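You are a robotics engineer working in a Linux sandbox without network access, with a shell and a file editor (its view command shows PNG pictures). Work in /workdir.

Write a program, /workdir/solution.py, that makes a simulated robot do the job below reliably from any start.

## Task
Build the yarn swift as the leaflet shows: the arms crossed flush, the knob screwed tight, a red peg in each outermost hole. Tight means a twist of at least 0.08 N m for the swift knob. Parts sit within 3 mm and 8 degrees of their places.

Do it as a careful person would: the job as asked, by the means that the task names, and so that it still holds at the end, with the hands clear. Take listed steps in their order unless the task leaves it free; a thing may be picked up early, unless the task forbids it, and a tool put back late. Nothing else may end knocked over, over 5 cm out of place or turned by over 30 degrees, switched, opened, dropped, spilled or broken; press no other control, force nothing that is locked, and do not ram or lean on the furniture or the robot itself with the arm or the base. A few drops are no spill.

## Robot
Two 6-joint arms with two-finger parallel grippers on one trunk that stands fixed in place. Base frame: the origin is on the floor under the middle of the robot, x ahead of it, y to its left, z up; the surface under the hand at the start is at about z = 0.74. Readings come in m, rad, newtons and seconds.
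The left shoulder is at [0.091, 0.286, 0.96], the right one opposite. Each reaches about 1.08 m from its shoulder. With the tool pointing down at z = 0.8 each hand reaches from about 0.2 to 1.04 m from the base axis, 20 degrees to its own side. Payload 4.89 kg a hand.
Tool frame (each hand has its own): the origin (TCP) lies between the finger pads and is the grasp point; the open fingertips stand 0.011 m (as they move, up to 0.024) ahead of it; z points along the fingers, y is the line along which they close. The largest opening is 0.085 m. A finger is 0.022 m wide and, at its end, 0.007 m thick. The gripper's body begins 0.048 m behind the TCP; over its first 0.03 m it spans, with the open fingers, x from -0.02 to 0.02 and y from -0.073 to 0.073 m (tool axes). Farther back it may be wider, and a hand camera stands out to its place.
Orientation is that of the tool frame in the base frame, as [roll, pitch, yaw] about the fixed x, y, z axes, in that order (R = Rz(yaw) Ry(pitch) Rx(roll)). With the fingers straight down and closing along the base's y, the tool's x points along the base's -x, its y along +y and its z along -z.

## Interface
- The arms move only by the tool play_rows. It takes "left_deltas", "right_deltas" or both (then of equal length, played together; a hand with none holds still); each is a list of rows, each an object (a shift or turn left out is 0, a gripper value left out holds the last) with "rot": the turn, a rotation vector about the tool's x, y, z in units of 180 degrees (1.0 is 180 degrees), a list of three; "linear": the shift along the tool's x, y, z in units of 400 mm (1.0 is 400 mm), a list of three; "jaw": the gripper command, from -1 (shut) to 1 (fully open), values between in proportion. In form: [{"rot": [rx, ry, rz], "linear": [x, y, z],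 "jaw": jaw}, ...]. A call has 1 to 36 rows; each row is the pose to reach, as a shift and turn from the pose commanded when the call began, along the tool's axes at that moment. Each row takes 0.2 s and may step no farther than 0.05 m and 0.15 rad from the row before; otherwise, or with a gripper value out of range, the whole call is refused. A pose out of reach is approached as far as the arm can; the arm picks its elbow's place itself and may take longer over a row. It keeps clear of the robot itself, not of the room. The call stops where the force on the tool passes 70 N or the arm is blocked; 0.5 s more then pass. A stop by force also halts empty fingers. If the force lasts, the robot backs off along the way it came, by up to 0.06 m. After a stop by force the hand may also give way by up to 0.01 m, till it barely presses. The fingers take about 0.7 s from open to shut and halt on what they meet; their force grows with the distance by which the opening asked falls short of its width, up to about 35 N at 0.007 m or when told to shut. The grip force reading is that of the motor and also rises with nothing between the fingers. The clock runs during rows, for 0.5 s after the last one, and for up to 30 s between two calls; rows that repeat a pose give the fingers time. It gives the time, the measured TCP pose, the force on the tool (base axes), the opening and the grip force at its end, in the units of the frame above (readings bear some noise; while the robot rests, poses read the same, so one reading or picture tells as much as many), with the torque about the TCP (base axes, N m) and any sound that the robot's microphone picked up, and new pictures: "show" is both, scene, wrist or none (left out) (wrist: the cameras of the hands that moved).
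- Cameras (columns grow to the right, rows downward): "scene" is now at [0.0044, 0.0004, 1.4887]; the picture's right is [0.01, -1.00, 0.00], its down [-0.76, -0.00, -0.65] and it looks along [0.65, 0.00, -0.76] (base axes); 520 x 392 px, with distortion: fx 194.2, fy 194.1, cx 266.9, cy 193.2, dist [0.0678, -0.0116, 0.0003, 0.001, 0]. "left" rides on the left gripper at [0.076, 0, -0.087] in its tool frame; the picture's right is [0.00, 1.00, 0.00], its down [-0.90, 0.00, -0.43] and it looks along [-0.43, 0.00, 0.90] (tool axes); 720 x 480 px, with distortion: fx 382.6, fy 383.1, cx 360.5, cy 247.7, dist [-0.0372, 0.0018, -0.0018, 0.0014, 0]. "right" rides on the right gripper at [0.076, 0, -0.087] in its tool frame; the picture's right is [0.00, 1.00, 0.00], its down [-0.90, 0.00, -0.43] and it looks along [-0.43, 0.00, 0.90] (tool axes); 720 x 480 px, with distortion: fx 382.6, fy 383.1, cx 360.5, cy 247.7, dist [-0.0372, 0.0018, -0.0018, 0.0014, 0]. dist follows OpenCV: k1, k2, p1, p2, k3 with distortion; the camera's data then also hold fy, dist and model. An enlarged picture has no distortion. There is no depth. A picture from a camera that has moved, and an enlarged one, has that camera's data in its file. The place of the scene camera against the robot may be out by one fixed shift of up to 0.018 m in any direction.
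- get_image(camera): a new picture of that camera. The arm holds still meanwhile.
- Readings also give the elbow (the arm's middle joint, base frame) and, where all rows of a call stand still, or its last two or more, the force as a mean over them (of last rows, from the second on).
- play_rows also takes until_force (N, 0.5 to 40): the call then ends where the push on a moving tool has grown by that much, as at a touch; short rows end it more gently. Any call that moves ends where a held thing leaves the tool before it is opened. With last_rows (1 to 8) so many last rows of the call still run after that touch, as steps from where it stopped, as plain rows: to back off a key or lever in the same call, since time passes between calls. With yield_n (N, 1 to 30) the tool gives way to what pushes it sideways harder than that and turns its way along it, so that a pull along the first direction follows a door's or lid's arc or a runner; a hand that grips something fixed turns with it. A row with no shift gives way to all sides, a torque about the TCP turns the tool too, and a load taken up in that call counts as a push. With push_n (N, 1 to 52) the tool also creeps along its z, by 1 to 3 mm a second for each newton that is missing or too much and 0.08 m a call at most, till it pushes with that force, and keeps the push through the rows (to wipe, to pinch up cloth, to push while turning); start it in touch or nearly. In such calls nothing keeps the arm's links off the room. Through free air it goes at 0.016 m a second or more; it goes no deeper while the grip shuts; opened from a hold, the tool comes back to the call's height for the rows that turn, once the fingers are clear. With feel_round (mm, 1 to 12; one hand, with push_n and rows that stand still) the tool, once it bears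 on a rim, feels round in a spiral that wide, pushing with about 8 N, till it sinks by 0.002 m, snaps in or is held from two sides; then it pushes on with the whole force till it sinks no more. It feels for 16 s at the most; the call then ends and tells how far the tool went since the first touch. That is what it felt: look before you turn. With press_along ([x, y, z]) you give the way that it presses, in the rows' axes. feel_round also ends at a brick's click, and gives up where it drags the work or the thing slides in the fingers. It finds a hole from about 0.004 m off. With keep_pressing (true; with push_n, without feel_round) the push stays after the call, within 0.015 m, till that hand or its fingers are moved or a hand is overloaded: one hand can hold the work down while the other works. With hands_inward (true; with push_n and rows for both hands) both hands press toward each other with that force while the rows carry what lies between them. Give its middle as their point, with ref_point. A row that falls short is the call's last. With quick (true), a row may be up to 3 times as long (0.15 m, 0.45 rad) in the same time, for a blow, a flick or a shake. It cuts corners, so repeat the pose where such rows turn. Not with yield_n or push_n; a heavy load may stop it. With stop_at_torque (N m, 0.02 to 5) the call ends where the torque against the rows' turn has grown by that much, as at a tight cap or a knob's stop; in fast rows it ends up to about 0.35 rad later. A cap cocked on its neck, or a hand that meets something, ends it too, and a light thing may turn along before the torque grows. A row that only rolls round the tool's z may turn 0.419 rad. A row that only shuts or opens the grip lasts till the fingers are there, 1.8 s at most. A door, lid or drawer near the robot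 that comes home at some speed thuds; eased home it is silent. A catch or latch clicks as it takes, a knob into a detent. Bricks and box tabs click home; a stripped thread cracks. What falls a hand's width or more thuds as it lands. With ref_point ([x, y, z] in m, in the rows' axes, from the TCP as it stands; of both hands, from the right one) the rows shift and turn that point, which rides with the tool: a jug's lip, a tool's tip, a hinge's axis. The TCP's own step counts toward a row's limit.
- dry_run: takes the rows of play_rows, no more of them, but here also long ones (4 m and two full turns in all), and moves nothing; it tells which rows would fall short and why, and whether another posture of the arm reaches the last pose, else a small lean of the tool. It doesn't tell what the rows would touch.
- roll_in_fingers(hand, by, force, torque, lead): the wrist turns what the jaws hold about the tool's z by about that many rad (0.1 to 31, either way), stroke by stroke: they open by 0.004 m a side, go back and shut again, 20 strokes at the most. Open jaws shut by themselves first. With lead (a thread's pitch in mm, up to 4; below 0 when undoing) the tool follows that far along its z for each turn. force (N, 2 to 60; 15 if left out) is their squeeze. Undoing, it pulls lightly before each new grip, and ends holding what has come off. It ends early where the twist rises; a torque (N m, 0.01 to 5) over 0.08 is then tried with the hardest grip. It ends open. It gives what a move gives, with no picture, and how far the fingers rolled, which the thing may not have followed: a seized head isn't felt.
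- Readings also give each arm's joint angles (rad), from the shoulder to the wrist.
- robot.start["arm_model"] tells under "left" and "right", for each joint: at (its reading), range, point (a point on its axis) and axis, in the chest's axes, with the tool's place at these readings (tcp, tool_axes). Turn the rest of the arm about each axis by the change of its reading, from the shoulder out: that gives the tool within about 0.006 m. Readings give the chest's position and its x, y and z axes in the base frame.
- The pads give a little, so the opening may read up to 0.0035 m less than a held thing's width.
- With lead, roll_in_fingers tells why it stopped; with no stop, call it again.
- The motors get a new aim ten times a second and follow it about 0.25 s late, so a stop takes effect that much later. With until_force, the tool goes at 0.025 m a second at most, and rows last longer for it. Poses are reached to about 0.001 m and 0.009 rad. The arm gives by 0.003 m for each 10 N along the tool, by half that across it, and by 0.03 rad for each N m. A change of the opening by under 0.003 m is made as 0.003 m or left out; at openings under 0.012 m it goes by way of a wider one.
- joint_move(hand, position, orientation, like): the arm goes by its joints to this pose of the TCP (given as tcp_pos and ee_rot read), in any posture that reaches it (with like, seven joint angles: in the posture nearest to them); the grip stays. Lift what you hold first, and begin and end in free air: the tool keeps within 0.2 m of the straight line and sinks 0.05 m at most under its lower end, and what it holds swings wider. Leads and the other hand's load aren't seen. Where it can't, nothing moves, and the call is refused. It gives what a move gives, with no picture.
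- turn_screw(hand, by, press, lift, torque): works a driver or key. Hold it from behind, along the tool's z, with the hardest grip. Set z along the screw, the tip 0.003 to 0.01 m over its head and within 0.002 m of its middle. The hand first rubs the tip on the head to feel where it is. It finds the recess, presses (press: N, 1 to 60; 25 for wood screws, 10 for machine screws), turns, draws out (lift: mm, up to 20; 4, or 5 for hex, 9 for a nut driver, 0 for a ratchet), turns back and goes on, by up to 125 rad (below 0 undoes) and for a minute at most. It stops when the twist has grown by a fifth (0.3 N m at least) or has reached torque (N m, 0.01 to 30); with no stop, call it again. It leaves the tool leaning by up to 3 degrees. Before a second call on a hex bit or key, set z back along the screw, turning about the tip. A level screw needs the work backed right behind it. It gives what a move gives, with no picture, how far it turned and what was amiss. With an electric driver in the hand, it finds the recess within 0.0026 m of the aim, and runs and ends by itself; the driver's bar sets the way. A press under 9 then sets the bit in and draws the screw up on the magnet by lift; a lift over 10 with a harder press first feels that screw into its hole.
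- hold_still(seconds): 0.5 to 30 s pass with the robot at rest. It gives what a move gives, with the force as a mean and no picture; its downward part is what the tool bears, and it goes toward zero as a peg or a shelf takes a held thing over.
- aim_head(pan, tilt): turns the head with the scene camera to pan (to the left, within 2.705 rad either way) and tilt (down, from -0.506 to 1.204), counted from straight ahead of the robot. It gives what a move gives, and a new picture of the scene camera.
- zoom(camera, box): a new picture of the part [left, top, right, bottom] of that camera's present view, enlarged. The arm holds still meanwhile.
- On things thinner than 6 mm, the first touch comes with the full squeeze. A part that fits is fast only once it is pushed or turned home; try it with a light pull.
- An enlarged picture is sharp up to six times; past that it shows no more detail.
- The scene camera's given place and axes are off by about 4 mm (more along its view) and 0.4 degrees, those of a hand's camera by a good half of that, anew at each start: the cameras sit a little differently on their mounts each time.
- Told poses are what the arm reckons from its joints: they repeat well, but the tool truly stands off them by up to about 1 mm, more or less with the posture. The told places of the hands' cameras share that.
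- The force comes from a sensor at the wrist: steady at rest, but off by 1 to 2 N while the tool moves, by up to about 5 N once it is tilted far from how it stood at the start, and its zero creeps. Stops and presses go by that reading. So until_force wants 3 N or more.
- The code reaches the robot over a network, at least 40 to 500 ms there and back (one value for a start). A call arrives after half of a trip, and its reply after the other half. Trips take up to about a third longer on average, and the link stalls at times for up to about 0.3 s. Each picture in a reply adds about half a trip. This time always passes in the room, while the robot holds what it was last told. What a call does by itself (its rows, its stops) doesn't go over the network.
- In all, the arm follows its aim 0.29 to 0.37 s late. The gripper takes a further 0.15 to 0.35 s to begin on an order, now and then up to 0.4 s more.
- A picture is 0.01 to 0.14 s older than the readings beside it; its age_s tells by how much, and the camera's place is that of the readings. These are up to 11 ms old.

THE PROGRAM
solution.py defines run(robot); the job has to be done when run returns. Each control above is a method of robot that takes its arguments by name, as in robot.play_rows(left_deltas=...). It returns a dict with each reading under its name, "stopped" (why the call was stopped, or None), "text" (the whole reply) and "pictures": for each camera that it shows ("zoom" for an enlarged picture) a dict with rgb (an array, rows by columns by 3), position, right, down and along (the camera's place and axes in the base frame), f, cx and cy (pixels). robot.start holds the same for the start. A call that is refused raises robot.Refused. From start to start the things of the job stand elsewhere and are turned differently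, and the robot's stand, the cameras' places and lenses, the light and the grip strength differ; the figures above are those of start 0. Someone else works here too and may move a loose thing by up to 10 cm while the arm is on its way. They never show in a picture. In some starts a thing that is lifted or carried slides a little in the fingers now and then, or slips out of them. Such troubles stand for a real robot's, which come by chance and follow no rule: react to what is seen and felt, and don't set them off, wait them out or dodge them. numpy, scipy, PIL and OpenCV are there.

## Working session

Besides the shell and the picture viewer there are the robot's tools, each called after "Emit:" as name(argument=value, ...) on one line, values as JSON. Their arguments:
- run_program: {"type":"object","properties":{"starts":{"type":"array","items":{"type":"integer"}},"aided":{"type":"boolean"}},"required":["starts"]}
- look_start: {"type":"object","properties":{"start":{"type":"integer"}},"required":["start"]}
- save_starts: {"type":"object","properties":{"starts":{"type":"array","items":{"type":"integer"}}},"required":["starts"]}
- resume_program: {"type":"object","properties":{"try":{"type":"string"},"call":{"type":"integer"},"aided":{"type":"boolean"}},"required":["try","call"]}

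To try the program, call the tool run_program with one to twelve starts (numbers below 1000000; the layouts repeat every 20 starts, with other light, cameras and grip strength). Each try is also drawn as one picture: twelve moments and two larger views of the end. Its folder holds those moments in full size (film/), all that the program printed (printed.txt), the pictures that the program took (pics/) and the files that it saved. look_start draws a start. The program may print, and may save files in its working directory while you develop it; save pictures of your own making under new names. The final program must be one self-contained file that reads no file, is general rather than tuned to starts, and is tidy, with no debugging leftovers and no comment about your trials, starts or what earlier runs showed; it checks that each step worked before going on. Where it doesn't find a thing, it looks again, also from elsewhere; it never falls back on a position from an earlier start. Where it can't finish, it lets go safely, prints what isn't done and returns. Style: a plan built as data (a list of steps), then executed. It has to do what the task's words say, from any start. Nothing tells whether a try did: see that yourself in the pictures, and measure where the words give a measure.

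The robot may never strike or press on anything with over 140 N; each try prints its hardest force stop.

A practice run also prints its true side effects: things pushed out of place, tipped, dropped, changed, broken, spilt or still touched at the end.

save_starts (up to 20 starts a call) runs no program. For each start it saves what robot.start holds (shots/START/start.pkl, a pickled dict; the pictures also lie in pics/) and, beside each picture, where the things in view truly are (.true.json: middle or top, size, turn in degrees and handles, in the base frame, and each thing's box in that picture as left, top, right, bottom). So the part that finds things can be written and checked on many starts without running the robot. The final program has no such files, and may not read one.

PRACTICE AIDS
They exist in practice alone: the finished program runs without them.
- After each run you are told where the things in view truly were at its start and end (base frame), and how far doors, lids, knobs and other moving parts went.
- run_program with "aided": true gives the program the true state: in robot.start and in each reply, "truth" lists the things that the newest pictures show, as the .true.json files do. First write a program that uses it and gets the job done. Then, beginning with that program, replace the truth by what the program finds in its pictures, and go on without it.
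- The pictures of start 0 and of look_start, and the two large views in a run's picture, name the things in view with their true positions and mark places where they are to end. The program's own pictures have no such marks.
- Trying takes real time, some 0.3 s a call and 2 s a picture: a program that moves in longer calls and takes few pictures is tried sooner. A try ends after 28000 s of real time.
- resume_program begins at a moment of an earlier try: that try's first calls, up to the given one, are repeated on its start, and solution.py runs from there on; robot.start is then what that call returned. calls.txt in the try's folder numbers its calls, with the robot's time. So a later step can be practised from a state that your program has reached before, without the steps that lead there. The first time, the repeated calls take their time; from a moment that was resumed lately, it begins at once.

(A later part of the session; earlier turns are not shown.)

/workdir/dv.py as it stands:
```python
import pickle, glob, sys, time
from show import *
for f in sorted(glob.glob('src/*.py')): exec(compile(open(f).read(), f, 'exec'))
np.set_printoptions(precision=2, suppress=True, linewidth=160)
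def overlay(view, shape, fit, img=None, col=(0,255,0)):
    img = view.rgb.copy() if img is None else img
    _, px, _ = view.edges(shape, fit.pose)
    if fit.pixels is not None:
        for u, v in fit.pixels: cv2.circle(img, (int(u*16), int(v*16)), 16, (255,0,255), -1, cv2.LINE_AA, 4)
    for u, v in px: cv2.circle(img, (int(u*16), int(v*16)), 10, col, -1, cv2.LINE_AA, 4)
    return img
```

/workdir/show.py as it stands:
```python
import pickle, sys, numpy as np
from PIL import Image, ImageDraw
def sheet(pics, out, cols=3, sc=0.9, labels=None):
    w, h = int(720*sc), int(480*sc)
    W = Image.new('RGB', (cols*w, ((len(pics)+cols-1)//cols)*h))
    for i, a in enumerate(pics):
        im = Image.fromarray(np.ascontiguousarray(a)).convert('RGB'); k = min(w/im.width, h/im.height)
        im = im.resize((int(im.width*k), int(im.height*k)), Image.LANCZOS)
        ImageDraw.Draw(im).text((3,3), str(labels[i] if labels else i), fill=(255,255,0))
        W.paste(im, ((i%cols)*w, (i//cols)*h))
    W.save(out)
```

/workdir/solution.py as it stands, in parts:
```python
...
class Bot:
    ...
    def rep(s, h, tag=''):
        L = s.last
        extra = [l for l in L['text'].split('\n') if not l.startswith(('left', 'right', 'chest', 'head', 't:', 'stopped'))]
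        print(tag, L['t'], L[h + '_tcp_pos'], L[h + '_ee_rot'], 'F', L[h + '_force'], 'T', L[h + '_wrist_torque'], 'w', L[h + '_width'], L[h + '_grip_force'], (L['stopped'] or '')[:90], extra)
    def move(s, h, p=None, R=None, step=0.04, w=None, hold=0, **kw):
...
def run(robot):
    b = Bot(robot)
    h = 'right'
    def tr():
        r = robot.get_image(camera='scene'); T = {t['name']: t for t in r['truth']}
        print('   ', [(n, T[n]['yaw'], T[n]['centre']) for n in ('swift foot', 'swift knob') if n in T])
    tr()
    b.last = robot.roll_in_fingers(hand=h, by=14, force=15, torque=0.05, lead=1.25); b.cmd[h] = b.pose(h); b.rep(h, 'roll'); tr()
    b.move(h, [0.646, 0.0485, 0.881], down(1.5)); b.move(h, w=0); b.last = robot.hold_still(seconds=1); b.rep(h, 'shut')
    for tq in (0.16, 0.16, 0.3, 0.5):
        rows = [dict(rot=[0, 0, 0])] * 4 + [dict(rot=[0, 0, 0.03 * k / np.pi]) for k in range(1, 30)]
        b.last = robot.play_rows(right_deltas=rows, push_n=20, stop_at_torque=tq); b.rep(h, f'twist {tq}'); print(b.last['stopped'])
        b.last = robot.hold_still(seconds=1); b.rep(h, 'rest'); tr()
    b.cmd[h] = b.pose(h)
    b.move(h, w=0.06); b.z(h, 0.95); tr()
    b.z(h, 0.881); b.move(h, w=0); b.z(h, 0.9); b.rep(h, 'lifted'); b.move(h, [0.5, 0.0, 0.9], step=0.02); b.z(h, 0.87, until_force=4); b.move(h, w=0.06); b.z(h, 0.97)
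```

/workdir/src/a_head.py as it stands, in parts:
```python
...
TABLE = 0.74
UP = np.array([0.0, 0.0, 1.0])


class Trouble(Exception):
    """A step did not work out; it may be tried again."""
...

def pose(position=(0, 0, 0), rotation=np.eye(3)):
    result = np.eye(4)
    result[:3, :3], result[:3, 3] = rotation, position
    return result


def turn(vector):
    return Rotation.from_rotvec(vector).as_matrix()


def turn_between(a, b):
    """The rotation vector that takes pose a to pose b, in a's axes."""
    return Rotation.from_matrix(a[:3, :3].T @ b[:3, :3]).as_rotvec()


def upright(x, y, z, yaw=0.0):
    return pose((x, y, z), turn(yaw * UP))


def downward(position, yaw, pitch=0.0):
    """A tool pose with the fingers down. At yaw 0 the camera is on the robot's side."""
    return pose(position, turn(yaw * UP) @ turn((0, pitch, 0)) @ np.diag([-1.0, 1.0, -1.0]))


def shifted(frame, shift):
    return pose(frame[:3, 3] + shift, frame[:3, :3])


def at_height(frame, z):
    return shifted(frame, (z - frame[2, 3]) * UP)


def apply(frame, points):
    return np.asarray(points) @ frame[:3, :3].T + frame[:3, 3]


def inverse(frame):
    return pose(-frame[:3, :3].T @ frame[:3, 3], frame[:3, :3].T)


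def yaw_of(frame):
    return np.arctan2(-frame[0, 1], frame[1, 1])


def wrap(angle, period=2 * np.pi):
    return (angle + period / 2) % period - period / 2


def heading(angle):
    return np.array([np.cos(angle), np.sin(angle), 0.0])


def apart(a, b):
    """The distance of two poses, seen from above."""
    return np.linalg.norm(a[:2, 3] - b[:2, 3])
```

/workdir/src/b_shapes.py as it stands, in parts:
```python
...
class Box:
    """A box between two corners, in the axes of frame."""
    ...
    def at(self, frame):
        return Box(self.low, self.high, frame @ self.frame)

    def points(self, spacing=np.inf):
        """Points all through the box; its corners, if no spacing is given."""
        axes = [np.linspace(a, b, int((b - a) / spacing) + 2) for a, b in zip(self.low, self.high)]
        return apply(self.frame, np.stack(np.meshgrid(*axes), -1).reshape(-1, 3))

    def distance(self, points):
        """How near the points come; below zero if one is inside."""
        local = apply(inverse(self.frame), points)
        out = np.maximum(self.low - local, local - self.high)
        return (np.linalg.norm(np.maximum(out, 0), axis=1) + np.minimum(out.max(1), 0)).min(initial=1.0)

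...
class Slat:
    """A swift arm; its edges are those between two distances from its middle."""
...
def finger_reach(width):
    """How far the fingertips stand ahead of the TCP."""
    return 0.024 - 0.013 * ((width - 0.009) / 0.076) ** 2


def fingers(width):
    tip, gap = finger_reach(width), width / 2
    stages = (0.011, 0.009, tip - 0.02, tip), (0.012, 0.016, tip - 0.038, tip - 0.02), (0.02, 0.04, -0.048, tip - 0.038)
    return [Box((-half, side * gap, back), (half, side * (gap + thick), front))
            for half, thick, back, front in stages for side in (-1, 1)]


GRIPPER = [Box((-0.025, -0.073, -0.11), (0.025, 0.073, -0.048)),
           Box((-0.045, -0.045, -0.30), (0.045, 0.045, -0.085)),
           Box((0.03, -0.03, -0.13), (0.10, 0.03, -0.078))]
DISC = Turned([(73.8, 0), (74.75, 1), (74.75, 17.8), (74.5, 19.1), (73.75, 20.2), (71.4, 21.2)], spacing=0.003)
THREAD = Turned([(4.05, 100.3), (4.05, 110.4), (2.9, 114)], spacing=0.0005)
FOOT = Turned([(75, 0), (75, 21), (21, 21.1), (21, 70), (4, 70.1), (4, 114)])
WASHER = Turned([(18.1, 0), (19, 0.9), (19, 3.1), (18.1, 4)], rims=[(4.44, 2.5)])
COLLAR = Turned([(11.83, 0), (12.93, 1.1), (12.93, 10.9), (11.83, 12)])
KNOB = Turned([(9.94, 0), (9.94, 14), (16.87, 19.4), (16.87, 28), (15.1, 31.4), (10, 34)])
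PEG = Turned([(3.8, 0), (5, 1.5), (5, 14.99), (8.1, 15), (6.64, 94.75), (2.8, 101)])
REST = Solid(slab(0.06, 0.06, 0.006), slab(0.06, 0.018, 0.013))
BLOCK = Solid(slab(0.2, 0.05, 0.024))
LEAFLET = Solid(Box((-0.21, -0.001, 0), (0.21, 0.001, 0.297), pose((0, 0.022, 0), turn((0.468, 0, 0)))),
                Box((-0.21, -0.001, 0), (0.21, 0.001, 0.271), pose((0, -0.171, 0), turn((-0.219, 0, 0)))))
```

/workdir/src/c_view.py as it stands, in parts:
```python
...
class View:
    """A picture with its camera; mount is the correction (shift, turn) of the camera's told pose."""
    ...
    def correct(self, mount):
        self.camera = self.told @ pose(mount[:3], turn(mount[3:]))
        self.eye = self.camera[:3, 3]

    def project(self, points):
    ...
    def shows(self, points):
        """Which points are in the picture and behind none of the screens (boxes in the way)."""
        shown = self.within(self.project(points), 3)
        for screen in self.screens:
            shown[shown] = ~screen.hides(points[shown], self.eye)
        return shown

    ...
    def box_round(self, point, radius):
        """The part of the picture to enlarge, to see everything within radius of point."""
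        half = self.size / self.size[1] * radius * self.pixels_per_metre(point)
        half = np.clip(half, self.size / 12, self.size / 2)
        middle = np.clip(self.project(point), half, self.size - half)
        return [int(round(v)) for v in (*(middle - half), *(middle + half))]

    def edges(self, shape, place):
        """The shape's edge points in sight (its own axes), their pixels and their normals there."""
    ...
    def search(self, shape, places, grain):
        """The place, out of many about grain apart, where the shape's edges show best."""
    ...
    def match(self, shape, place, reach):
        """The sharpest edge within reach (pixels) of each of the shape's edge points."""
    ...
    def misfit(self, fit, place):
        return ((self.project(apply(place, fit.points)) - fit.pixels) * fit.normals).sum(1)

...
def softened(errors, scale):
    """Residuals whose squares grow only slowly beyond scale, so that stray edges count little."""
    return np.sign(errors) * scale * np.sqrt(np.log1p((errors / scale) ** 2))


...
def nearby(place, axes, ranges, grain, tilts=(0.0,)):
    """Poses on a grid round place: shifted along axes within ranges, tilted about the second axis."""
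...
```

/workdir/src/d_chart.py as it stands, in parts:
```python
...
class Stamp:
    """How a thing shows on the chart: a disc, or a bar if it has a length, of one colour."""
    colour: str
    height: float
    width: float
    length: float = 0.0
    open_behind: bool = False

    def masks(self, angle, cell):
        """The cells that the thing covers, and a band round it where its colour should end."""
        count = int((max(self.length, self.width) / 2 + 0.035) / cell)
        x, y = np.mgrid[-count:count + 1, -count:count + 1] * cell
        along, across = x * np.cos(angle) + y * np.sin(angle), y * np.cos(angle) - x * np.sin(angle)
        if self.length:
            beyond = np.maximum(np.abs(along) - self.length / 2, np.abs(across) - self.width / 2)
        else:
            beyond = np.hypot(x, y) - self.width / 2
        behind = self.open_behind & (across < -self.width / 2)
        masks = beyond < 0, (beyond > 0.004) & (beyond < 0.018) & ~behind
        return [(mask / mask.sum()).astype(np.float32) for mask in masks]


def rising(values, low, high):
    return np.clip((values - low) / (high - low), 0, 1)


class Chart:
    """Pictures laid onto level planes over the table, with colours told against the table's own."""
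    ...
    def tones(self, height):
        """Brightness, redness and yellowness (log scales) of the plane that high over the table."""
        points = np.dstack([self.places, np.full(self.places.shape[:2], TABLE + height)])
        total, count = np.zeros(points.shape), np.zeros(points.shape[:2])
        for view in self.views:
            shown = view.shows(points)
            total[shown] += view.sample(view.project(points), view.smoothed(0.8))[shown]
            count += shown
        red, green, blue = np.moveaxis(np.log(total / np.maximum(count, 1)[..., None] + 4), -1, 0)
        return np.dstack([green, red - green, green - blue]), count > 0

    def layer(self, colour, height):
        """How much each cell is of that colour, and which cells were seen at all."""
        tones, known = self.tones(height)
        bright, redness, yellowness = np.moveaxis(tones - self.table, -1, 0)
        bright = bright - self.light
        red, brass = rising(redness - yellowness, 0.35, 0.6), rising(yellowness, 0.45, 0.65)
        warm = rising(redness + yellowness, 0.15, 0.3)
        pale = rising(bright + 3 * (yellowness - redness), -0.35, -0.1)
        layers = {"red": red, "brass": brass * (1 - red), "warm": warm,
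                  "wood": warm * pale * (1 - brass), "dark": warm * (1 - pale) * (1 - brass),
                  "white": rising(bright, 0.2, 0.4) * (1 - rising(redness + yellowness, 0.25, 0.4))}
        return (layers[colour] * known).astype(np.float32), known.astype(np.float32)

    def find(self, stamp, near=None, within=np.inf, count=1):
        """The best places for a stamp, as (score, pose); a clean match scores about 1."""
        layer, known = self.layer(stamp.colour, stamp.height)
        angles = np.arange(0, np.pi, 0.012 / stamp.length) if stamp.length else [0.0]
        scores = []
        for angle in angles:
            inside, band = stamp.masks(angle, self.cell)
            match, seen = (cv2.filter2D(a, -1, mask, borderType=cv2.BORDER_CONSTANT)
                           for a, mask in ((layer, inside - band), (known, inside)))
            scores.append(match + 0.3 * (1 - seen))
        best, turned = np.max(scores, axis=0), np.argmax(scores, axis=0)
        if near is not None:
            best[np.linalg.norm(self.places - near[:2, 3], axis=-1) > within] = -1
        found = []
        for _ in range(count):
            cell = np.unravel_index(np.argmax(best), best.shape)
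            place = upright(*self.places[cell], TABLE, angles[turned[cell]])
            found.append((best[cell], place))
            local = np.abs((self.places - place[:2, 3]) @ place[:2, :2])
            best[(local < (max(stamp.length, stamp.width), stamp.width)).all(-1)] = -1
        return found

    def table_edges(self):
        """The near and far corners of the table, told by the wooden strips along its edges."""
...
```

```bash
cd /workdir && python - <<'E'
p='/workdir/src/d_chart.py'
s=open(p).read()
s=s.replace('''    open_behind: bool = False
''','''    least: float = 0.65
    open_behind: bool = False
''')
s=s.replace('''    """How a thing shows on the chart: a disc, or a bar if it has a length, of one colour."""''','''    """How a thing shows on the chart: a disc, or a bar if it has a length, and its least score."""''')
s=s.replace('''            shown = view.shows(points)
''','''            shown = view.shows(view.eye + (points - view.eye) / (1 - height / (view.eye[2] - TABLE)))
''')
s=s.replace('''        warm = rising(redness + yellowness, 0.15, 0.3)
''','''        timber = rising(redness + yellowness, 0.15, 0.3) * (1 - brass) * (1 - red)
''')
s=s.replace('''"brass": brass * (1 - red), "warm": warm,
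                  "wood": warm * pale * (1 - brass), "dark": warm * (1 - pale) * (1 - brass),''','''"brass": brass * (1 - red), "wood": timber * pale, "dark": timber * (1 - pale),''')
s=s.replace("np.arange(0, np.pi, 0.012 / stamp.length)","np.arange(0, np.pi, min(0.06, 0.014 / stamp.length))")
open(p,'w').write(s)
p='/workdir/src/b_shapes.py'
s=open(p).read()
s=s.replace('''    def points(self, spacing=np.inf):''','''    def grown(self, by):
        return Box(self.low - by, self.high + by, self.frame)

    def points(self, spacing=np.inf):''')
open(p,'w').write(s)
p='/workdir/src/a_head.py'
s=open(p).read()
s+='''def shortfall(value, wanted, least):
    """A cost: nothing at the wanted value or more, 1 at the least, and forbidding below that."""
    return np.maximum((wanted - value) / (wanted - least), 0) ** 2 + FORBIDDEN * (value < least)


'''
s=s.replace("UP = np.array([0.0, 0.0, 1.0])\n","UP = np.array([0.0, 0.0, 1.0])\nFORBIDDEN = 100.0\n")
open(p,'w').write(s)
E
cat > src/e_hand.py <<'E'
# ---------------------------------------------------------------- the robot's hands

class Link:
    """The robot and its latest readings."""

    def __init__(self, robot):
        self.robot, self.reading = robot, dict(robot.start)

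    def call(self, control, **arguments):
        try:
            reply = getattr(self.robot, control)(**arguments)
        except self.robot.Refused as refusal:
            raise Trouble(f"{control} was refused: {refusal}")
        self.reading.update(reply)
        return reply

    def picture(self, camera, box=None):
        if box is None:
            return self.call("get_image", camera=camera)["pictures"][camera]
        return self.call("zoom", camera=camera, box=box)["pictures"]["zoom"]


class Hand:
    """One arm with its gripper and its camera."""
    widest = 0.085

    def __init__(self, link, side):
        self.link, self.side = link, side
        self.outward = 1 if side == "left" else -1
        start = link.robot.start
        self.shoulder = np.add(start["chest position"], start["arm_model"][side]["point"][0])
        self.parked = downward((0.36, 0.355 * self.outward - 0.025, 1.22), 0.0)
        self.lens = View(start["pictures"][side])
        self.lens_place = inverse(self.pose) @ self.lens.told
        self.mount = np.zeros(6)
        self.load = None

    def reads(self, name):
        return np.array(self.link.reading[f"{self.side}_{name}"], float)

    @property
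    def pose(self):
        return pose(self.reads("tcp_pos"), Rotation.from_euler("xyz", self.reads("ee_rot")).as_matrix())

    @property
    def width(self):
        return float(self.reads("width"))

    def posture(self, tool):
        """The arm's heading, the wrist's twist from it, the reach to spare and the arm's leftmost y."""
        wrist = apply(tool, (0, 0, -0.242))
        x, y, z = wrist - self.shoulder
        span = np.sqrt(max(x * x + y * y - 0.133 ** 2, 0))
        bearing = np.arctan2(y, x) + self.outward * np.arctan2(0.133, span)
        spare = min(0.817 - np.hypot(span - 0.1, z), span - 0.15)
        return bearing, wrap(yaw_of(tool) - bearing), spare, wrist[1] + (0.17 if self.outward > 0 else 0.07)

    def path(self, start, end, pace=0.03):
        """Rows from start to end, eased at both ends; the wrist turns the way that it is free to."""
        yaws = [sum(self.posture(p)[:2]) for p in (start, end)]
        leans = [upright(0, 0, 0, -yaw) @ p for yaw, p in zip(yaws, (start, end))]
        shift, spin, lean = end[:3, 3] - start[:3, 3], yaws[1] - yaws[0], turn_between(*leans)
        count = int(max(np.linalg.norm(shift) / pace, (abs(spin) + np.linalg.norm(lean)) / 0.09)) + 1
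        shares = np.arange(1, count + 1) / count
        return [pose(start[:3, 3] + s * shift, turn((yaws[0] + s * spin) * UP) @ leans[0][:3, :3] @ turn(s * lean))
                for s in shares * shares * (3 - 2 * shares)]

    def play(self, poses, width=None, **options):
        """Plays the poses as rows. Tells why the call was stopped, if it was."""
        start = self.pose
        rows = [{"linear": (apply(inverse(start), p[:3, 3]) / 0.4).tolist(),
                 "rot": (turn_between(start, p) / np.pi).tolist()} for p in poses]
        if width is not None:
            rows = [dict(row, jaw=float(np.clip(2 * width / self.widest - 1, -1, 1))) for row in rows]
        stopped = self.link.call("play_rows", **{f"{self.side}_deltas": rows}, **options)["stopped"]
        if self.load and width is None and self.width < 0.004:
            raise Trouble(f"the {self.load.name} slipped out of the fingers")
        return stopped

    def move(self, goal, width=None, pace=0.03):
        poses = self.path(self.pose, goal, pace)
        if len(poses) > 30:
            self.move(poses[len(poses) // 2], width, pace)
            return self.move(goal, width, pace)
        stopped = self.play(poses + poses[-1:], width)
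        if stopped or np.linalg.norm(self.pose[:3, 3] - goal[:3, 3]) > 0.01:
            raise Trouble(f"the {self.side} hand fell short of its goal ({stopped or 'out of reach'})")

    def settle(self, goal):
        """Goes to goal as exactly as the arm can."""
        for _ in range(3):
            self.move(goal, pace=0.015)
            now = self.pose
            if apart(now, goal) < 0.0002 and np.linalg.norm(turn_between(now, goal)) < 0.003:
                break

    def rise(self, by):
        self.move(shifted(self.pose, by * UP), pace=0.015)

    def feel_down(self, z, force=3.0, step=0.004):
        """Sinks straight down to height z. Tells whether it was stopped by a touch on the way."""
        start = self.pose
        count = int(np.clip(np.ceil((start[2, 3] - z) / step), 1, 35))
        poses = [at_height(start, height) for height in np.linspace(start[2, 3], z, count + 1)[1:]]
        return self.play(poses + poses[-1:], until_force=force) is not None

    def set_jaws(self, width):
        self.play([self.pose] * 3, width)

    def look(self, point=None, radius=None, screens=()):
        """A picture from the hand's camera: all of it, or the part within radius of point."""
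        tool, box = self.pose, None
        if point is not None:
            self.lens.told = tool @ self.lens_place
            self.lens.correct(self.mount)
            box = self.lens.box_round(point, radius)
        own = [finger.grown(0.001).at(tool) for finger in fingers(self.width)]
        return View(self.link.picture(self.side, box), self.mount, own + list(screens))


E
cat > src/f_bench.py <<'E'
# ---------------------------------------------------------------- what stands on the table

class Thing:
    """A thing with its pose, which rides with its carrier (a thing or a hand) if it has one."""

    def __init__(self, name, shape, stamp=None, grip=0.0):
        self.name, self.shape, self.stamp, self.grip = name, shape, stamp, grip
        self.cloud = shape.points()
        self.carrier, self.local = None, None
        self.built = False

    @property
    def pose(self):
        return self.local if self.carrier is None else self.carrier.pose @ self.local

    @pose.setter
    def pose(self, place):
        self.local = place if self.carrier is None else inverse(self.carrier.pose) @ place

    def ride(self, carrier, place=None):
        place = self.pose if place is None else place
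        self.carrier = carrier
        self.pose = place

    def is_on(self, carrier):
        return self.carrier is carrier or (isinstance(self.carrier, Thing) and self.carrier.is_on(carrier))

    def follow(self, found):
        """Takes a place found on a chart, which tells no height and no front from back."""
        yaw = yaw_of(self.pose)
        if self.stamp.length:
            yaw += wrap(yaw_of(found) - yaw, np.pi)
        self.pose = upright(*found[:2, 3], self.pose[2, 3], yaw)

    def points(self):
        return apply(self.pose, self.cloud)

    def screens(self, margin=0.001):
        return [box.grown(margin).at(self.pose) for box in self.shape.boxes()]


class Bench:
    """The things on the table, and the room that they leave for the hands."""

    def __init__(self):
        slat = Stamp("wood", 0.01, 0.03, Slat.length, least=0.6)
        self.things = {thing.name: thing for thing in [
            Thing("leaflet", LEAFLET, Stamp("white", 0.0, 0.03, 0.42, least=0.5, open_behind=True)),
            Thing("foot", FOOT, Stamp("wood", 0.015, 0.15, least=0.55), grip=0.042),
            Thing("lower arm", Slat(notch_up=True), slat, grip=Slat.width),
            Thing("upper arm", Slat(notch_up=False), slat, grip=Slat.width),
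            Thing("washer", WASHER, Stamp("white", 0.015, 0.038), grip=0.038),
            Thing("collar", COLLAR, Stamp("brass", 0.008, 0.026, least=0.5), grip=0.026),
            Thing("knob", KNOB, Stamp("dark", 0.022, 0.034, least=0.68), grip=0.034),
            Thing("block", BLOCK, Stamp("dark", 0.014, 0.052, 0.2, least=0.45)),
            Thing("rest", REST),
            *(Thing(f"peg {k}", PEG, grip=0.0157) for k in (1, 2, 3, 4))]}
        self.pegs = [thing for thing in self.things.values() if thing.shape is PEG]
        self.near = self.far = None

    def __getitem__(self, name):
        return self.things[name]

    def loose(self):
        """The things that are looked for on charts."""
        return [t for t in self.things.values() if t.stamp and t.carrier is None and t.name != "leaflet"]

    def assembly(self):
        return [t for t in self.things.values() if t.name == "foot" or t.built]

    def cloud(self, ignore=()):
        return np.vstack([t.points() for t in self.things.values() if t not in ignore])

    def chart(self, views, middle=(0, 0), span=np.inf):
        for view in views:
            view.screens += self["leaflet"].screens(0.008)
        return Chart(views, np.maximum(self.near + 0.015, np.subtract(middle, span)),
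                     np.minimum(self.far - 0.015, np.add(middle, span)))

    def strain(self, hand, tool, width, cloud, load=(), wanted=0.02):
        """How badly the hand, with the boxes of its load, fits in at tool. Nothing is best."""
        body = [box.at(tool) for box in GRIPPER]
        boxes = body + [box.at(tool) for box in fingers(width) + list(load)]
        corners = np.vstack([box.points() for box in boxes])
        close = cloud[((cloud > corners.min(0) - wanted) & (cloud < corners.max(0) + wanted)).all(1)]
        gap = min(box.distance(close) for box in boxes) if len(close) else wanted
        _, twist, spare, leftmost = hand.posture(tool)
        to_walls = min((self.far + 0.01 - corners[:, :2]).min(), self.far[1] + 0.01 - leftmost)
        over_table = corners[:8 * len(body), 2].min() - TABLE
        return float(shortfall(gap, wanted, 0.002) + shortfall(to_walls, 0.04, -0.01)
                     + shortfall(over_table, 0.02, 0.005) + shortfall(spare, 0.05, 0.005)
                     + shortfall(-abs(twist), -2.2, -2.9))

    def best(self, hand, tools, width, ignore=(), load=(), lift=0.0, bias=lambda tool: 0.0):
        """The least cost among the tool poses, each also lifted by lift, and the pose that has it."""
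        cloud = self.cloud(ignore)
        costs = [max(self.strain(hand, shifted(tool, rise * UP), width, cloud, load)
                     for rise in np.arange(0, lift + 0.001, 0.025))
                 + 0.05 * hand.posture(tool)[1] ** 2 + bias(tool) for tool in tools]
        return min(costs), tools[int(np.argmin(costs))]

    def route(self, hand, goal, floor):
        """Waypoints to goal, between which nothing of the hand or its load is lower than floor."""
        start, width = hand.pose, hand.width
        carried = [t for t in self.things.values() if t.is_on(hand)]
        load = [box.at(hand.load.local) for box in hand.load.shape.boxes()] if hand.load else []
        cloud = self.cloud(carried)
        hang = max(tool[2, 3] - box.at(tool).points()[:, 2].min()
                   for tool in (start, goal) for box in fingers(width) + load)
        options = []
        for detour in (False, True):
            for level in floor + hang + np.array([0, 0.03, 0.06, 0.1, 0.16]):
                a, b = (at_height(p, max(p[2, 3], level)) for p in (start, goal))
                middle = np.r_[self.near[0] + 0.25, np.clip((a[1, 3] + b[1, 3]) / 2, -0.3, 0.25), max(a[2, 3], level)]
                stops = [a] + [pose(middle, p[:3, :3]) for p in (a, b) if detour] + [b, goal]
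                poses = [p for ends in zip(stops, stops[1:-1]) for p in hand.path(*ends)]
                strains = [self.strain(hand, p, width, cloud, load, wanted=0.03) for p in poses]
                options.append((max(strains) + np.mean(strains) + 0.3 * detour + level - floor - hang, stops))
                if max(strains) < 0.05:
                    break
            cost, stops = min(options, key=lambda option: option[0])
            if cost < 0.5:
                break
        if cost > FORBIDDEN:
            raise Trouble(f"there is no free way for the {hand.side} hand")
        return [p for before, p in zip([start] + stops, stops) if np.abs(p - before).max() > 1e-3]

    def site_costs(self, sites, yaws, peg_hand):
        """How badly the swift fits at each site, with its lower arm at each yaw."""
        def outline(*names, above=0.0):
            points = np.vstack([[9, 9, 9]] + [self[n].points() for n in names if not self[n].built])
            cells = np.unique(np.round(points[points[:, 2] >= above, :2] / 0.008), axis=0)
            return cells * 0.008 - sites[:, None]

        def to_arm(offsets, yaw):
            local = np.abs(offsets @ turn(yaw * UP)[:2, :2]) - (Slat.length / 2, Slat.width / 2)
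            return np.linalg.norm(np.maximum(local, 0), axis=-1).min(1)

        others = outline(*(name for name in self.things if name != "foot"))
        to_disc = np.minimum(np.linalg.norm(others, axis=-1).min(1), sites[:, 0] - self.near[0]) - FOOT.radius
        tall = [(outline("leaflet", above=0.8), 0.07, 0.02), (outline(*(p.name for p in self.pegs)), 0.06, 0.015),
                (outline("collar", "knob"), 0.06, 0.0)]
        upper = outline("upper arm")
        costs = np.zeros((len(sites), len(yaws)))
        for k, yaw in enumerate(yaws):
            for offsets, wanted, least in tall:
                gap = np.minimum(to_arm(offsets, yaw), to_arm(offsets, yaw + np.pi / 2))
                costs[:, k] += shortfall(gap - 0.001, wanted, least)
            costs[:, k] += shortfall(to_arm(upper, yaw), 0.04, 0.01)
            holes = sites[:, None] + [Slat.outer_hole * heading(yaw + n * np.pi / 2)[:2] for n in range(4)]
            reach = np.linalg.norm(holes - peg_hand.shoulder[:2], axis=-1)
            costs[:, k] += shortfall(-reach.max(1), -0.85, -0.9) + shortfall(reach.min(1), 0.35, 0.25)
            costs[:, k] += shortfall(self.far[1] - holes[..., 1].max(1), 0.22, 0.17)
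        return costs, shortfall(to_disc, 0.035, 0.015)


E
cat > src/g_job.py <<'E'
# ---------------------------------------------------------------- the job

OVER_ALL = 0.87
SPINDLE_TIP = TABLE + FOOT.height
REST_HEIGHT = 0.013


class Job:
    def __init__(self, robot):
        self.link = Link(robot)
        self.hands = {side: Hand(self.link, side) for side in ("left", "right")}
        self.bench = Bench()
        self.head_shift = np.zeros(3)
        self.cross_yaw = 0.0

    # ---- getting about

    def travel(self, hand, goal, width=None, floor=OVER_ALL):
        """Takes the hand to goal by a free way, once the other hand is parked."""
        for other in self.hands.values():
            if other is not hand:
                self.park(other)
        for stop in self.bench.route(hand, goal, floor):
            hand.move(stop, width, pace=0.02 if hand.load else 0.03)

    def park(self, hand):
        if np.abs(hand.pose - hand.parked).max() < 0.02:
            return
        stops = [hand.parked] if self.bench.near is None else self.bench.route(hand, hand.parked, OVER_ALL)
        for stop in stops:
            hand.move(stop)

    def choose(self, hand, tools, purpose, **options):
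        cost, tool = self.bench.best(hand, tools, **options)
        if cost > FORBIDDEN:
            raise Trouble(f"the {hand.side} hand has no room to {purpose}")
        return tool

    def hand_for(self, *places):
        """The hand that has the farthest of these places within the easiest reach."""
        return min(self.hands.values(), key=lambda hand: sum(
            np.linalg.norm(place[:2, 3] - hand.shoulder[:2]) ** 4 for place in places))

    # ---- finding things

    def head_views(self):
        """Enlarged pictures of the four quarters of the table, and the head camera's whole view."""
        for hand in self.hands.values():
            self.park(hand)
        whole = View(self.link.picture("scene"))
        screens = [box.grown(0.01).at(hand.pose) for hand in self.hands.values()
                   for box in GRIPPER + fingers(hand.width)]
        views = []
        for x in ((0.17, 0.6), (0.55, 1.12)):
            for y in ((-0.68, 0.05), (-0.01, 0.72)):
                pixels = whole.project(Box((x[0], y[0], TABLE), (x[1], y[1], TABLE)).points())
                box = np.r_[np.maximum(pixels.min(0), 0), np.minimum(pixels.max(0), whole.size)]
                views.append(self.head_view(box.astype(int).tolist(), screens))
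        return views, whole

    def head_view(self, box, screens=()):
        picture = self.link.picture("scene", box)
        return View(dict(picture, position=picture["position"] + self.head_shift), screens=screens)

    def survey(self):
        """Finds the table's edges and everything on it."""
        bench = self.bench
        views, whole = self.head_views()
        near, far = Chart(views, (0.12, -0.7), (1.15, 0.78)).table_edges()
        score, place = Chart(views, (0.5, near[1]), far - (0.1, 0.015)).find(bench["leaflet"].stamp)[0]
        if score < bench["leaflet"].stamp.least:
            self.look_elsewhere("the leaflet was not found")
        bench["leaflet"].pose, bench.near, bench.far = place, near, far
        chart = bench.chart(views)
        found = {t.name: chart.find(t.stamp)[0] for t in bench.loose() if not isinstance(t.shape, Slat)}
        slats = sorted(chart.find(bench["lower arm"].stamp, count=2), key=lambda s: self.notch_shows(whole, s[1]))
        found["upper arm"], found["lower arm"] = slats
        missing = [name for name, (score, _) in found.items() if score < bench[name].stamp.least]
        if missing:
            bench.near = None
            self.look_elsewhere("not found on the table: " + ", ".join(missing))
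        for name, (_, place) in found.items():
            bench[name].pose = place
        bench["rest"].ride(bench["washer"], found["washer"][1])
        bench["washer"].pose = at_height(bench["washer"].pose, TABLE + REST_HEIGHT)
        bench["rest"].pose = found["washer"][1]
        for k, peg in enumerate(bench.pegs):
            peg.ride(bench["block"], bench["block"].pose @ pose((0.05 * k - 0.075, 0, 0.009)))

    def look_elsewhere(self, reason):
        """Shifts the head and the parked hands, so that the next survey sees other things."""
        for hand in self.hands.values():
            hand.parked = shifted(hand.parked, (-0.02, 0, 0.03))
        pan = self.link.reading["head pan, tilt"][0]
        self.link.call("aim_head", pan=-0.15 if pan > 0 else 0.15, tilt=0.9)
        raise Trouble(reason)

    def notch_shows(self, whole, place):
        """How much better the arm at place fits with its notch up than with its notch down."""
        view = self.head_view(whole.box_round(place[:3, 3] - self.head_shift, 0.2))
        ends = Slat(notch_up=True, crossed=True)
        place = view.search(ends, nearby(place, place[:3, :3], (0.012, 0.008, 0), 0.002), 0.002)
        place = view.fit(ends, place, (0.005, 0.005, 0.01, 0, 0, 0.03), reach=0.005).pose
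        up, down = (view.match(Slat(face, -0.016, 0.016, 0.001), place, 3).support for face in (True, False))
        return up - down

    def spot(self, hand, thing):
        """Looks down on where the thing was, and notes where it and its neighbours are now."""
        bench, load = self.bench, hand.load
        for miss, height in enumerate((0.99, 1.08)):
            x, y = thing.pose[:2, 3]
            tools = [downward((x, y, z) - 0.02 * heading(yaw), yaw) for z in (height, height + 0.06)
                     for yaw in np.radians(np.arange(0, 360, 30))]
            along = thing.pose[:3, 0] if thing.stamp.length else np.zeros(3)
            tool = self.choose(hand, tools, f"look at the {thing.name}", width=hand.width, ignore=[load],
                               load=[box.at(load.local) for box in load.shape.boxes()] if load else [],
                               bias=lambda t: (t[:3, 0] @ along) ** 2 + 3 * (t[2, 3] - height))
            self.travel(hand, tool, width=None if load else hand.widest)
            mounted = [t for t in bench.assembly() if t.built and thing.name != "foot"]
            view = hand.look(screens=[s for t in mounted + [load] if t for s in t.screens(0.004)])
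            chart = bench.chart([view], (x, y), 0.36)
            seen = False
            for other in bench.loose():
                if apart(other.pose, thing.pose) < 0.3 and (other is thing or other.name != "foot"):
                    score, place = chart.find(other.stamp, near=other.pose, within=0.13)[0]
                    if score > other.stamp.least + 0.1 * (other is not thing):
                        other.follow(place)
                        seen |= other is thing
            if seen:
                return view, chart
        raise Trouble(f"the {thing.name} is not where it was")

    def measure(self, view, shape, place, play, slack=0.0, least=0.5, reach=0.0015):
        """A shape's exact pose in a picture; it is first looked for within slack of place."""
        if slack:
            grain = max(0.0008, slack / 12)
            place = view.search(shape, nearby(place, np.eye(3), (slack, slack, 0), grain), grain)
        fit = view.fit(shape, place, play, axes=place[:3, :3], reach=reach)
        if fit.support < least:
            raise Trouble("a part was not seen where it should be")
        return fit

    def calibrate(self, side):
        """Finds how the hand's camera sits on its mount, from the foot seen from several sides."""
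        hand, foot = self.hands[side], self.bench["foot"]
        charted = foot.pose
        view, _ = self.spot(hand, foot)
        foot.follow(self.measure(view, DISC, foot.pose, (0.005, 0.005, 0.008, 0, 0, 0), 0.015, reach=0.003).pose)
        sights = [(view, DISC)]
        x, y = foot.pose[:2, 3]
        bearing = hand.posture(hand.pose)[0]
        for yaw in bearing + np.array([-1.3, 0.0, 1.3]):
            self.travel(hand, downward((x, y, 0.92), yaw))
            sights += [(hand.look((x, y, TABLE + 0.02), 0.085), DISC), (hand.look((x, y, 0.847), 0.02), THREAD)]
        values = np.r_[hand.mount, x, y]
        for slack in (0.008, 0.001):
            for view, _ in sights:
                view.correct(values[:6])
            place = upright(*values[6:], TABLE)
            fits = [(view, self.measure(view, shape, place, (0.003, 0.003, 0.006 * (shape is DISC), 0, 0, 0), slack,
                                        least=0.0, reach=0.003 if shape is DISC else 0.0015))
                    for view, shape in sights]
            fits = [(view, fit) for view, fit in fits if fit.support > 0.4]

            def errors(v):
                for view, _ in fits:
                    view.correct(v[:6])
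                return np.concatenate([softened(view.misfit(fit, upright(*v[6:], TABLE)), 1.5) * 6 / len(fit.points) ** 0.5
                                       for view, fit in fits] + [v[:3] / 0.004, v[3:6] / 0.005])

            values = least_squares(errors, values, x_scale=0.001).x
        if len(fits) < 5 or np.sqrt(np.sum(errors(values) ** 2) / 36 / len(fits)) > 1.2:
            raise Trouble(f"the {side} camera's pictures of the foot disagree")
        hand.mount = values[:6]
        foot.follow(upright(*values[6:], TABLE))
        shift = foot.pose[:3, 3] - charted[:3, 3]
        if not self.head_shift.any() and np.linalg.norm(shift) < 0.03:
            self.head_shift = shift
            self.bench["leaflet"].pose = shifted(self.bench["leaflet"].pose, shift)
            self.bench.near, self.bench.far = self.bench.near + shift[:2], self.bench.far + shift[:2]

    # ---- taking hold

    def grasps(self, thing):
        """Tool poses that would grip the thing, each with the fingertips at the right height."""
        place, yaws, pitches, offset = thing.pose, np.radians(np.arange(0, 360, 15)), (0.0, -0.3, 0.3), 0.0
        tips = {"foot": 0.05, "washer": -0.0025, "collar": 0.0025, "knob": 0.0145}.get(thing.name, 0.0475)
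        if isinstance(thing.shape, Slat):
            yaws, offset, tips = yaw_of(place) + np.array([0, np.pi]), 0.034, 0.0035
        elif thing.name == "washer" and place[2, 3] > TABLE + REST_HEIGHT / 2:
            yaws = yaw_of(self.bench["rest"].pose) + np.add.outer((0, np.pi), (0, -0.2, 0.2)).ravel()
        elif thing.shape is PEG:
            yaws = yaw_of(place) + np.add.outer((0, np.pi), (-0.45, 0.45)).ravel()
        elif thing.name in ("foot", "knob"):
            pitches = (0.0,)
        tools = []
        for pitch in pitches:
            z = max(place[2, 3] + tips, TABLE + 0.001) + finger_reach(thing.grip) * np.cos(pitch) + 0.011 * abs(np.sin(pitch))
            back = 0.018 * np.sin(pitch) * (thing.shape is not PEG)
            tools += [downward((*place[:2, 3], z) + (offset + back) * heading(yaw), yaw, pitch) for yaw in yaws]
        return tools

    def fetch(self, thing, goal):
        """Picks the thing up with the hand that suits it and its goal, unless a hand has it already."""
        if isinstance(thing.carrier, Hand):
            return thing.carrier
        bench = self.bench
        hand = self.hand_for(thing.pose, goal)
        view, chart = self.spot(hand, thing.carrier or thing)
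        if thing.name == "washer" and bench["rest"].carrier:
            bar = chart.find(Stamp("wood", REST_HEIGHT, 0.018, 0.06), near=thing.pose, within=0.005)[0][1]
            bench["rest"].pose = upright(*thing.pose[:2, 3], TABLE, yaw_of(bar))
        shape = DISC if thing.name == "foot" else thing.shape
        if isinstance(shape, Slat):
            thing.pose = self.measure(view, shape, thing.pose, (0.005, 0.005, 0, 0, 0, 0.03), 0.01, 0.4, 0.005).pose
        opening = thing.grip + 0.014
        beneath = [thing] + [t for t in bench.things.values() if t.is_on(thing)]
        tool = self.choose(hand, self.grasps(thing), f"grip the {thing.name}", width=opening, ignore=beneath,
                           lift=0.075, bias=lambda t: 10 * (1 + t[2, 2]))
        grip = inverse(tool) @ thing.pose
        self.travel(hand, shifted(tool, 0.07 * UP), width=opening, floor=OVER_ALL - 0.005)
        radius = 0.085 if shape is DISC else 0.06 if shape is PEG or isinstance(shape, Slat) else 0.035
        view = hand.look(apply(thing.pose, shape.height / 2 * UP), radius)
        play = (0.003, 0.003, 0.0005, 0, 0, 0.02 * isinstance(shape, Slat))
        thing.pose = self.measure(view, shape, thing.pose, play, 0.012).pose
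        tool = thing.pose @ inverse(grip)
        hand.settle(shifted(tool, 0.06 * UP))
        if hand.feel_down(tool[2, 3], force=5.0) and hand.pose[2, 3] > tool[2, 3] + 0.002:
            hand.rise(0.05)
            raise Trouble(f"the fingers met something on their way round the {thing.name}")
        hand.set_jaws(0.0)
        if abs(hand.width - thing.grip) > 0.003:
            hand.set_jaws(opening)
            hand.rise(0.07)
            raise Trouble(f"the fingers did not close on the {thing.name}")
        if bench["rest"].carrier is thing:
            bench["rest"].ride(None)
        thing.ride(hand)
        hand.load, thing.local[1, 3] = thing, 0.0
        hand.rise(0.015 if shape is DISC else 0.03)
        return hand

    def let_go(self, hand, rise=0.06):
        thing = hand.load
        thing.ride(None)
        hand.load = None
        hand.set_jaws(thing.grip + 0.014)
        hand.rise(rise)

    def check_grip(self, hand, view):
        """Measures how the load sits in the fingers now, since it may have slid."""
        thing, axes = hand.load, hand.pose[:3, :3]
        shape, place = thing.shape, thing.pose
        fit = view.fit(shape, place, (0.0005, 0.0003, 0.0003, 0.003, 0.005, 0.003), axes=axes)
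        print("   in hand", thing.name, round(fit.support, 2), (inverse(hand.pose) @ fit.pose)[:3, 3] * 1000 - thing.local[:3, 3] * 1000)
        thing.pose = fit.pose

    # ---- building

    def make_room(self):
        """Chooses how the arms are to cross, and moves the foot if they have too little room."""
        bench, foot = self.bench, self.bench["foot"]
        here = foot.pose[:2, 3]
        grid = np.stack(np.meshgrid(np.arange(0.4, 0.8, 0.015), np.arange(-0.2, 0.35, 0.015)), -1).reshape(-1, 2)
        sites, yaws = np.vstack([here, grid]), np.radians(np.arange(0, 180, 7.5))
        costs, crowding = bench.site_costs(sites, yaws, self.hand_for(bench["block"].pose))
        effort = 0.4 + crowding + 2 * np.linalg.norm(sites - here, axis=1)
        effort[0] = FORBIDDEN * isinstance(foot.carrier, Hand)
        costs += effort[:, None]
        site, yaw = np.unravel_index(np.argmin(costs), costs.shape)
        self.cross_yaw = yaws[yaw]
        print("   site", here, sites[site], np.degrees(yaws[yaw]), costs[site, yaw], costs[0].min())
        if site:
            goal = upright(*sites[site], TABLE, yaw_of(foot.pose))
            hand = self.fetch(foot, goal)
            tool = goal @ inverse(foot.local)
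            self.travel(hand, shifted(tool, 0.015 * UP), floor=TABLE + 0.015)
            hand.feel_down(tool[2, 3] - 0.003, step=0.002)
            self.let_go(hand, 0.08)
            foot.pose = goal

    def carry(self, hand, seats, lift):
        """Takes the load to lift over the best of the seats, and tells which one that is."""
        thing, bench = hand.load, self.bench
        tools = [seat @ inverse(thing.local) for seat in seats]
        flat = [t for t in bench.assembly() if t.name != "knob" and t.shape is not PEG]
        yaw = yaw_of(hand.pose)
        tool = self.choose(hand, tools, f"put the {thing.name} on", width=thing.grip + 0.014, lift=0.05,
                           ignore=flat + [thing], bias=lambda t: 0.03 * abs(wrap(yaw_of(t) - yaw)))
        self.travel(hand, shifted(tool, tool[:3, :3] @ (0, lift[0], 0) + lift[1] * UP))
        return tool @ thing.local

    def thread_on(self, name, height):
        """Lowers a part over the spindle until its underside is at height over the table."""
        bench = self.bench
        thing, foot, lower = bench[name], bench["foot"], bench["lower arm"]
        hand = self.fetch(thing, foot.pose)
        slat = isinstance(thing.shape, Slat)
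        if slat:
            yaws = (yaw_of(lower.pose) + np.pi / 2 if lower.built else self.cross_yaw) + np.array([0, np.pi])
        else:
            yaws = np.radians(np.arange(0, 360, 20))
        entry = SPINDLE_TIP - TABLE - height
        seat = self.carry(hand, [upright(*foot.pose[:2, 3], TABLE + height, yaw) for yaw in yaws],
                          (0.03, entry + 0.016) if slat else (0.0, entry + 0.035))
        middle = (thing.pose[:3, 3] + (*seat[:2, 3], SPINDLE_TIP)) / 2
        view = hand.look(middle, 0.06 if slat else 0.035)
        self.check_grip(hand, view)
        view.screens += thing.screens() if slat else []
        foot.follow(self.measure(view, THREAD, foot.pose, (0.003, 0.003, 0, 0, 0, 0), 0.006, 0.4).pose)
        yaw = yaw_of(seat)
        if slat and lower.built:
            self.measure_cross(view, lower, Slat(True, crossed=True))
            yaw += wrap(yaw_of(lower.pose) + np.pi / 2 - yaw, np.pi)
        seat = upright(*foot.pose[:2, 3], TABLE + height, yaw)
        tool = seat @ inverse(thing.local)
        hand.settle(shifted(tool, (entry + 0.003) * UP))
        z = tool[2, 3]
        touched = hand.feel_down(z + max(entry - 0.007, -0.002), step=0.001)
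        print("   entry", touched, (hand.pose[2, 3] - z - entry) * 1000, hand.reads("force"))
        if not touched and entry > 0.005:
            touched = hand.feel_down(z + 0.003, force=5.0, step=0.002)
            print("   slide", touched, (hand.pose[2, 3] - z) * 1000, hand.reads("force"))
            touched = hand.feel_down(z - 0.003, force=4.0, step=0.001)
        print("   home", touched, (hand.pose[2, 3] - z) * 1000, hand.reads("force"))
        if hand.pose[2, 3] > z + 0.002:
            hand.move(shifted(tool, (entry + 0.02) * UP), pace=0.01)
            raise Trouble(f"the {name} did not slide home")
        if name != "knob":
            self.let_go(hand, 0.07)
        hand.load, thing.built = None, True
        thing.ride(lower if name == "upper arm" else foot, seat)

    def measure_cross(self, view, arm, shape):
        """Notes how far the arms have spun on the spindle."""
        lower = self.bench["lower arm"]
        spins = [arm.pose @ upright(0, 0, 0, angle) for angle in np.arange(-0.3, 0.301, 0.006)]
        fit = self.measure(view, shape, view.search(shape, spins, 0.001), (0.0005, 0.0005, 0.001, 0.01, 0.01, 0.02), least=0.4)
        lower.pose = lower.pose @ upright(0, 0, 0, wrap(yaw_of(fit.pose) - yaw_of(arm.pose)))
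        return fit.pose

    def screw_down(self):
        """Runs the knob down its thread, then twists it tight while pressing the foot onto the table."""
        knob = self.bench["knob"]
        hand = min(self.hands.values(), key=lambda h: apart(h.pose, knob.pose))
        x, y = knob.pose[:2, 3]
        for _ in range(8):
            reply = self.link.call("roll_in_fingers", hand=hand.side, by=12, force=20, torque=0.05, lead=1.25)
            print("   roll", reply["stopped"], reply.get("fingers rolled"), hand.pose[:3, 3] - (x, y, 0), hand.reads("ee_rot"))
            hand.move(downward((x, y, hand.pose[2, 3]), yaw_of(hand.pose)))
            if "twist" in (reply["stopped"] or ""):
                break
        hand.move(downward((x, y, 0.881), hand.posture(hand.pose)[0] + 0.6))
        hand.set_jaws(0.0)
        start = hand.pose
        poses = [start] * 4 + [start @ upright(0, 0, 0, 0.025 * k) for k in range(1, 33)]
        stopped = hand.play(poses, push_n=15, stop_at_torque=0.16)
        print("   twist", stopped, turn_between(start, hand.pose), hand.reads("wrist_torque"))
        hand.set_jaws(0.05)
        hand.rise(0.07)
        knob.pose = at_height(knob.pose, 0.843)

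    def set_peg(self, name, side):
        """Puts a peg into the outermost hole at one end of an arm."""
        bench, arm = self.bench, self.bench[name]
        hole = pose((side * Slat.outer_hole, 0, Slat.height - 0.015))
        left = [peg for peg in bench.pegs if not peg.built]
        peg = min(left, key=lambda p: apart(p.pose, bench["foot"].pose) - isinstance(p.carrier, Hand))
        hand = self.fetch(peg, arm.pose @ hole)
        seats = [arm.pose @ hole @ upright(0, 0, 0, yaw) for yaw in np.radians(np.arange(0, 360, 20))]
        seat = self.carry(hand, seats, (0.0, 0.03))
        view = hand.look()
        self.check_grip(hand, view)
        view = hand.look(apply(seat, 0.025 * UP), 0.045, peg.screens())
        end = Slat(arm.shape.notch_up, *sorted((side * 0.07, side * 0.2)), crossed=True)
        found = self.measure_cross(view, arm, end)
        found = self.measure(view, end, found @ hole, (0, 0, 0, 0, 0, 0.001), least=0).pose @ inverse(hole) if False else found
        seat = upright(*(found @ hole)[:3, 3], yaw_of(seat))
        tool = seat @ inverse(peg.local)
        hand.settle(shifted(tool, 0.019 * UP))
        z = tool[2, 3]
        touched = hand.feel_down(z + 0.008, step=0.001)
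        print("   entry", seat[2, 3], touched, (hand.pose[2, 3] - z) * 1000, hand.reads("force"))
        touched = hand.feel_down(z - 0.001, step=0.001)
        print("   home", touched, (hand.pose[2, 3] - z) * 1000, hand.reads("force"))
        self.let_go(hand, 0.07)
        peg.built = True
        peg.ride(arm, seat)

    def withdraw(self):
        for hand in self.hands.values():
            self.park(hand)


E
cat > src/h_plan.py <<'E'
PLAN = [
    ("find the parts", Job.survey, ()),
    ("calibrate the left camera", Job.calibrate, ("left",)),
    ("calibrate the right camera", Job.calibrate, ("right",)),
    ("stand the foot where the arms have room", Job.make_room, ()),
    ("put the washer on the spindle", Job.thread_on, ("washer", 0.070)),
    ("put on the arm with its notch up", Job.thread_on, ("lower arm", 0.074)),
    ("cross it with the arm with its notch down", Job.thread_on, ("upper arm", 0.074)),
    ("put on the collar", Job.thread_on, ("collar", 0.090)),
    ("set the knob on the thread", Job.thread_on, ("knob", 0.110)),
    ("screw the knob tight", Job.screw_down, ()),
    ("set the first peg", Job.set_peg, ("lower arm", 1)),
    ("set the second peg", Job.set_peg, ("lower arm", -1)),
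    ("set the third peg", Job.set_peg, ("upper arm", 1)),
    ("set the fourth peg", Job.set_peg, ("upper arm", -1)),
    ("take the hands clear", Job.withdraw, ()),
]
ATTEMPTS = 2


def run(robot):
    job = Job(robot)
    for index, (title, action, arguments) in enumerate(PLAN):
        for _ in range(ATTEMPTS):
            try:
                action(job, *arguments)
                print("done:", title)
                break
            except Trouble as trouble:
                print(f"{title}: {trouble}")
        else:
            print("not done:", "; ".join(step[0] for step in PLAN[index:]))
            return
E
cat > zdev.py <<'E'


# ---- dev only
import pickle as _pk, time as _tm, traceback as _tb, builtins as _bi
np.set_printoptions(precision=3, suppress=True, linewidth=200)
_LOG, _CALLS, _J = [], [0], {}
def print(*a): _bi.print(f"[{_CALLS[0]}]", *[round(float(x), 3) if isinstance(x, (float, np.floating)) else x for x in a], flush=True)
_call0, _fit0, _view0, _job0, _run0 = Link.call, View.fit, View.__init__, Job.__init__, run
def _call(self, control, **k):
    _CALLS[0] += 1
    r = _call0(self, control, **k)
    if r.get('stopped') and 'changed by as much' not in r['stopped']: print('   STOP', control, r['stopped'][:150])
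    for l in r['text'].split('\n'):
        if 'sound' in l.lower() or 'heard' in l.lower(): print('   SOUND', l[:120])
    if 'truth' in r: _J['truth'] = r['truth']
    return r
def _view(self, picture, *a, **k):
    _view0(self, picture, *a, **k)
    j = _J.get('job')
    self.rec = dict(call=_CALLS[0], pic=dict(picture, rgb=cv2.imencode('.png', picture['rgb'])[1]), fits=[], truth=_J.get('truth'),
                    hands={s: (h.pose, h.width, h.mount.copy(), h.load and (h.load.name, h.load.local.copy())) for s, h in j.hands.items()} if j else None)
    _LOG.append(self.rec)
def _fit(self, shape, place, play, *a, **k):
    f = _fit0(self, shape, place, play, *a, **k)
    name = [n for n, v in globals().items() if v is shape and n.isupper()]
    self.rec['fits'].append(dict(name=name[0] if name else 'SLAT', start=place, pose=f.pose, support=f.support, model=self.edges(shape, f.pose)[1], found=f.pixels))
    self.rec['screens'] = [(b.low, b.high, b.frame) for b in self.screens]
    return f
def _job(self, robot): _job0(self, robot); _J['job'] = self
Link.call, View.fit, View.__init__, Job.__init__ = _call, _fit, _view, _job
def run(robot):
    try: _run0(robot)
    except Exception: _bi.print(_tb.format_exc())
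    finally:
        _pk.dump(_LOG, open('log.pkl', 'wb'))
        j = _J['job']
        print('mounts', *[h.mount * 1000 for h in j.hands.values()], 't', j.link.reading['t'], 'cpu', _tm.process_time())
E
cat > mk.sh <<'E'
#!/bin/sh
cd /workdir; cat src/*.py > solution.py
[ "$1" = final ] || cat zdev.py >> solution.py
python -c "import ast;ast.parse(open('solution.py').read())" && wc -l solution.py
E
chmod +x mk.sh; ./mk.sh
cat > lg.py <<'E'
# usage: lg.py RUN [first last | -c call,call..] : contact sheet of fits
from dv import *
def load(run):
    L=pickle.load(open(glob.glob(f'runs/{run}*/log.pkl')[0],'rb'))
    for r in L: r['pic']['rgb']=cv2.imdecode(r['pic']['rgb'],1)
    return L
def draw(r,gain=1.3):
    img=np.clip(r['pic']['rgb']*gain,0,255).astype('u1')
    for f in r['fits']:
        if f['found'] is not None:
            for u,v in f['found']: cv2.circle(img,(int(u*16),int(v*16)),18,(255,0,255),-1,cv2.LINE_AA,4)
        for u,v in f['model']: cv2.circle(img,(int(u*16),int(v*16)),11,(0,255,0),-1,cv2.LINE_AA,4)
    return img
if __name__=='__main__':
    L=load(sys.argv[1])
    if len(sys.argv)==2:
        print(' '.join(f"{r['call']}:"+','.join(f"{f['name']}{f['support']:.2f}" for f in r['fits']) for r in L if r['fits']))
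    else:
        if sys.argv[2]=='-c': S=[r for r in L if str(r['call']) in sys.argv[3].split(',')]
        else: S=[r for r in L if int(sys.argv[2])<=r['call']<=int(sys.argv[3])]
        n=len(S); cols=2 if n<=4 else 3 if n<=9 else 4
        sheet([draw(r) for r in S],'pics/a.png',cols=min(cols,n),sc={2:1,3:.8,4:.6}[cols],labels=[f"{r['call']} "+' '.join(f"{f['name']}{f['support']:.2f}" for f in r['fits']) for r in S])
E
```

```text
1290 solution.py
```

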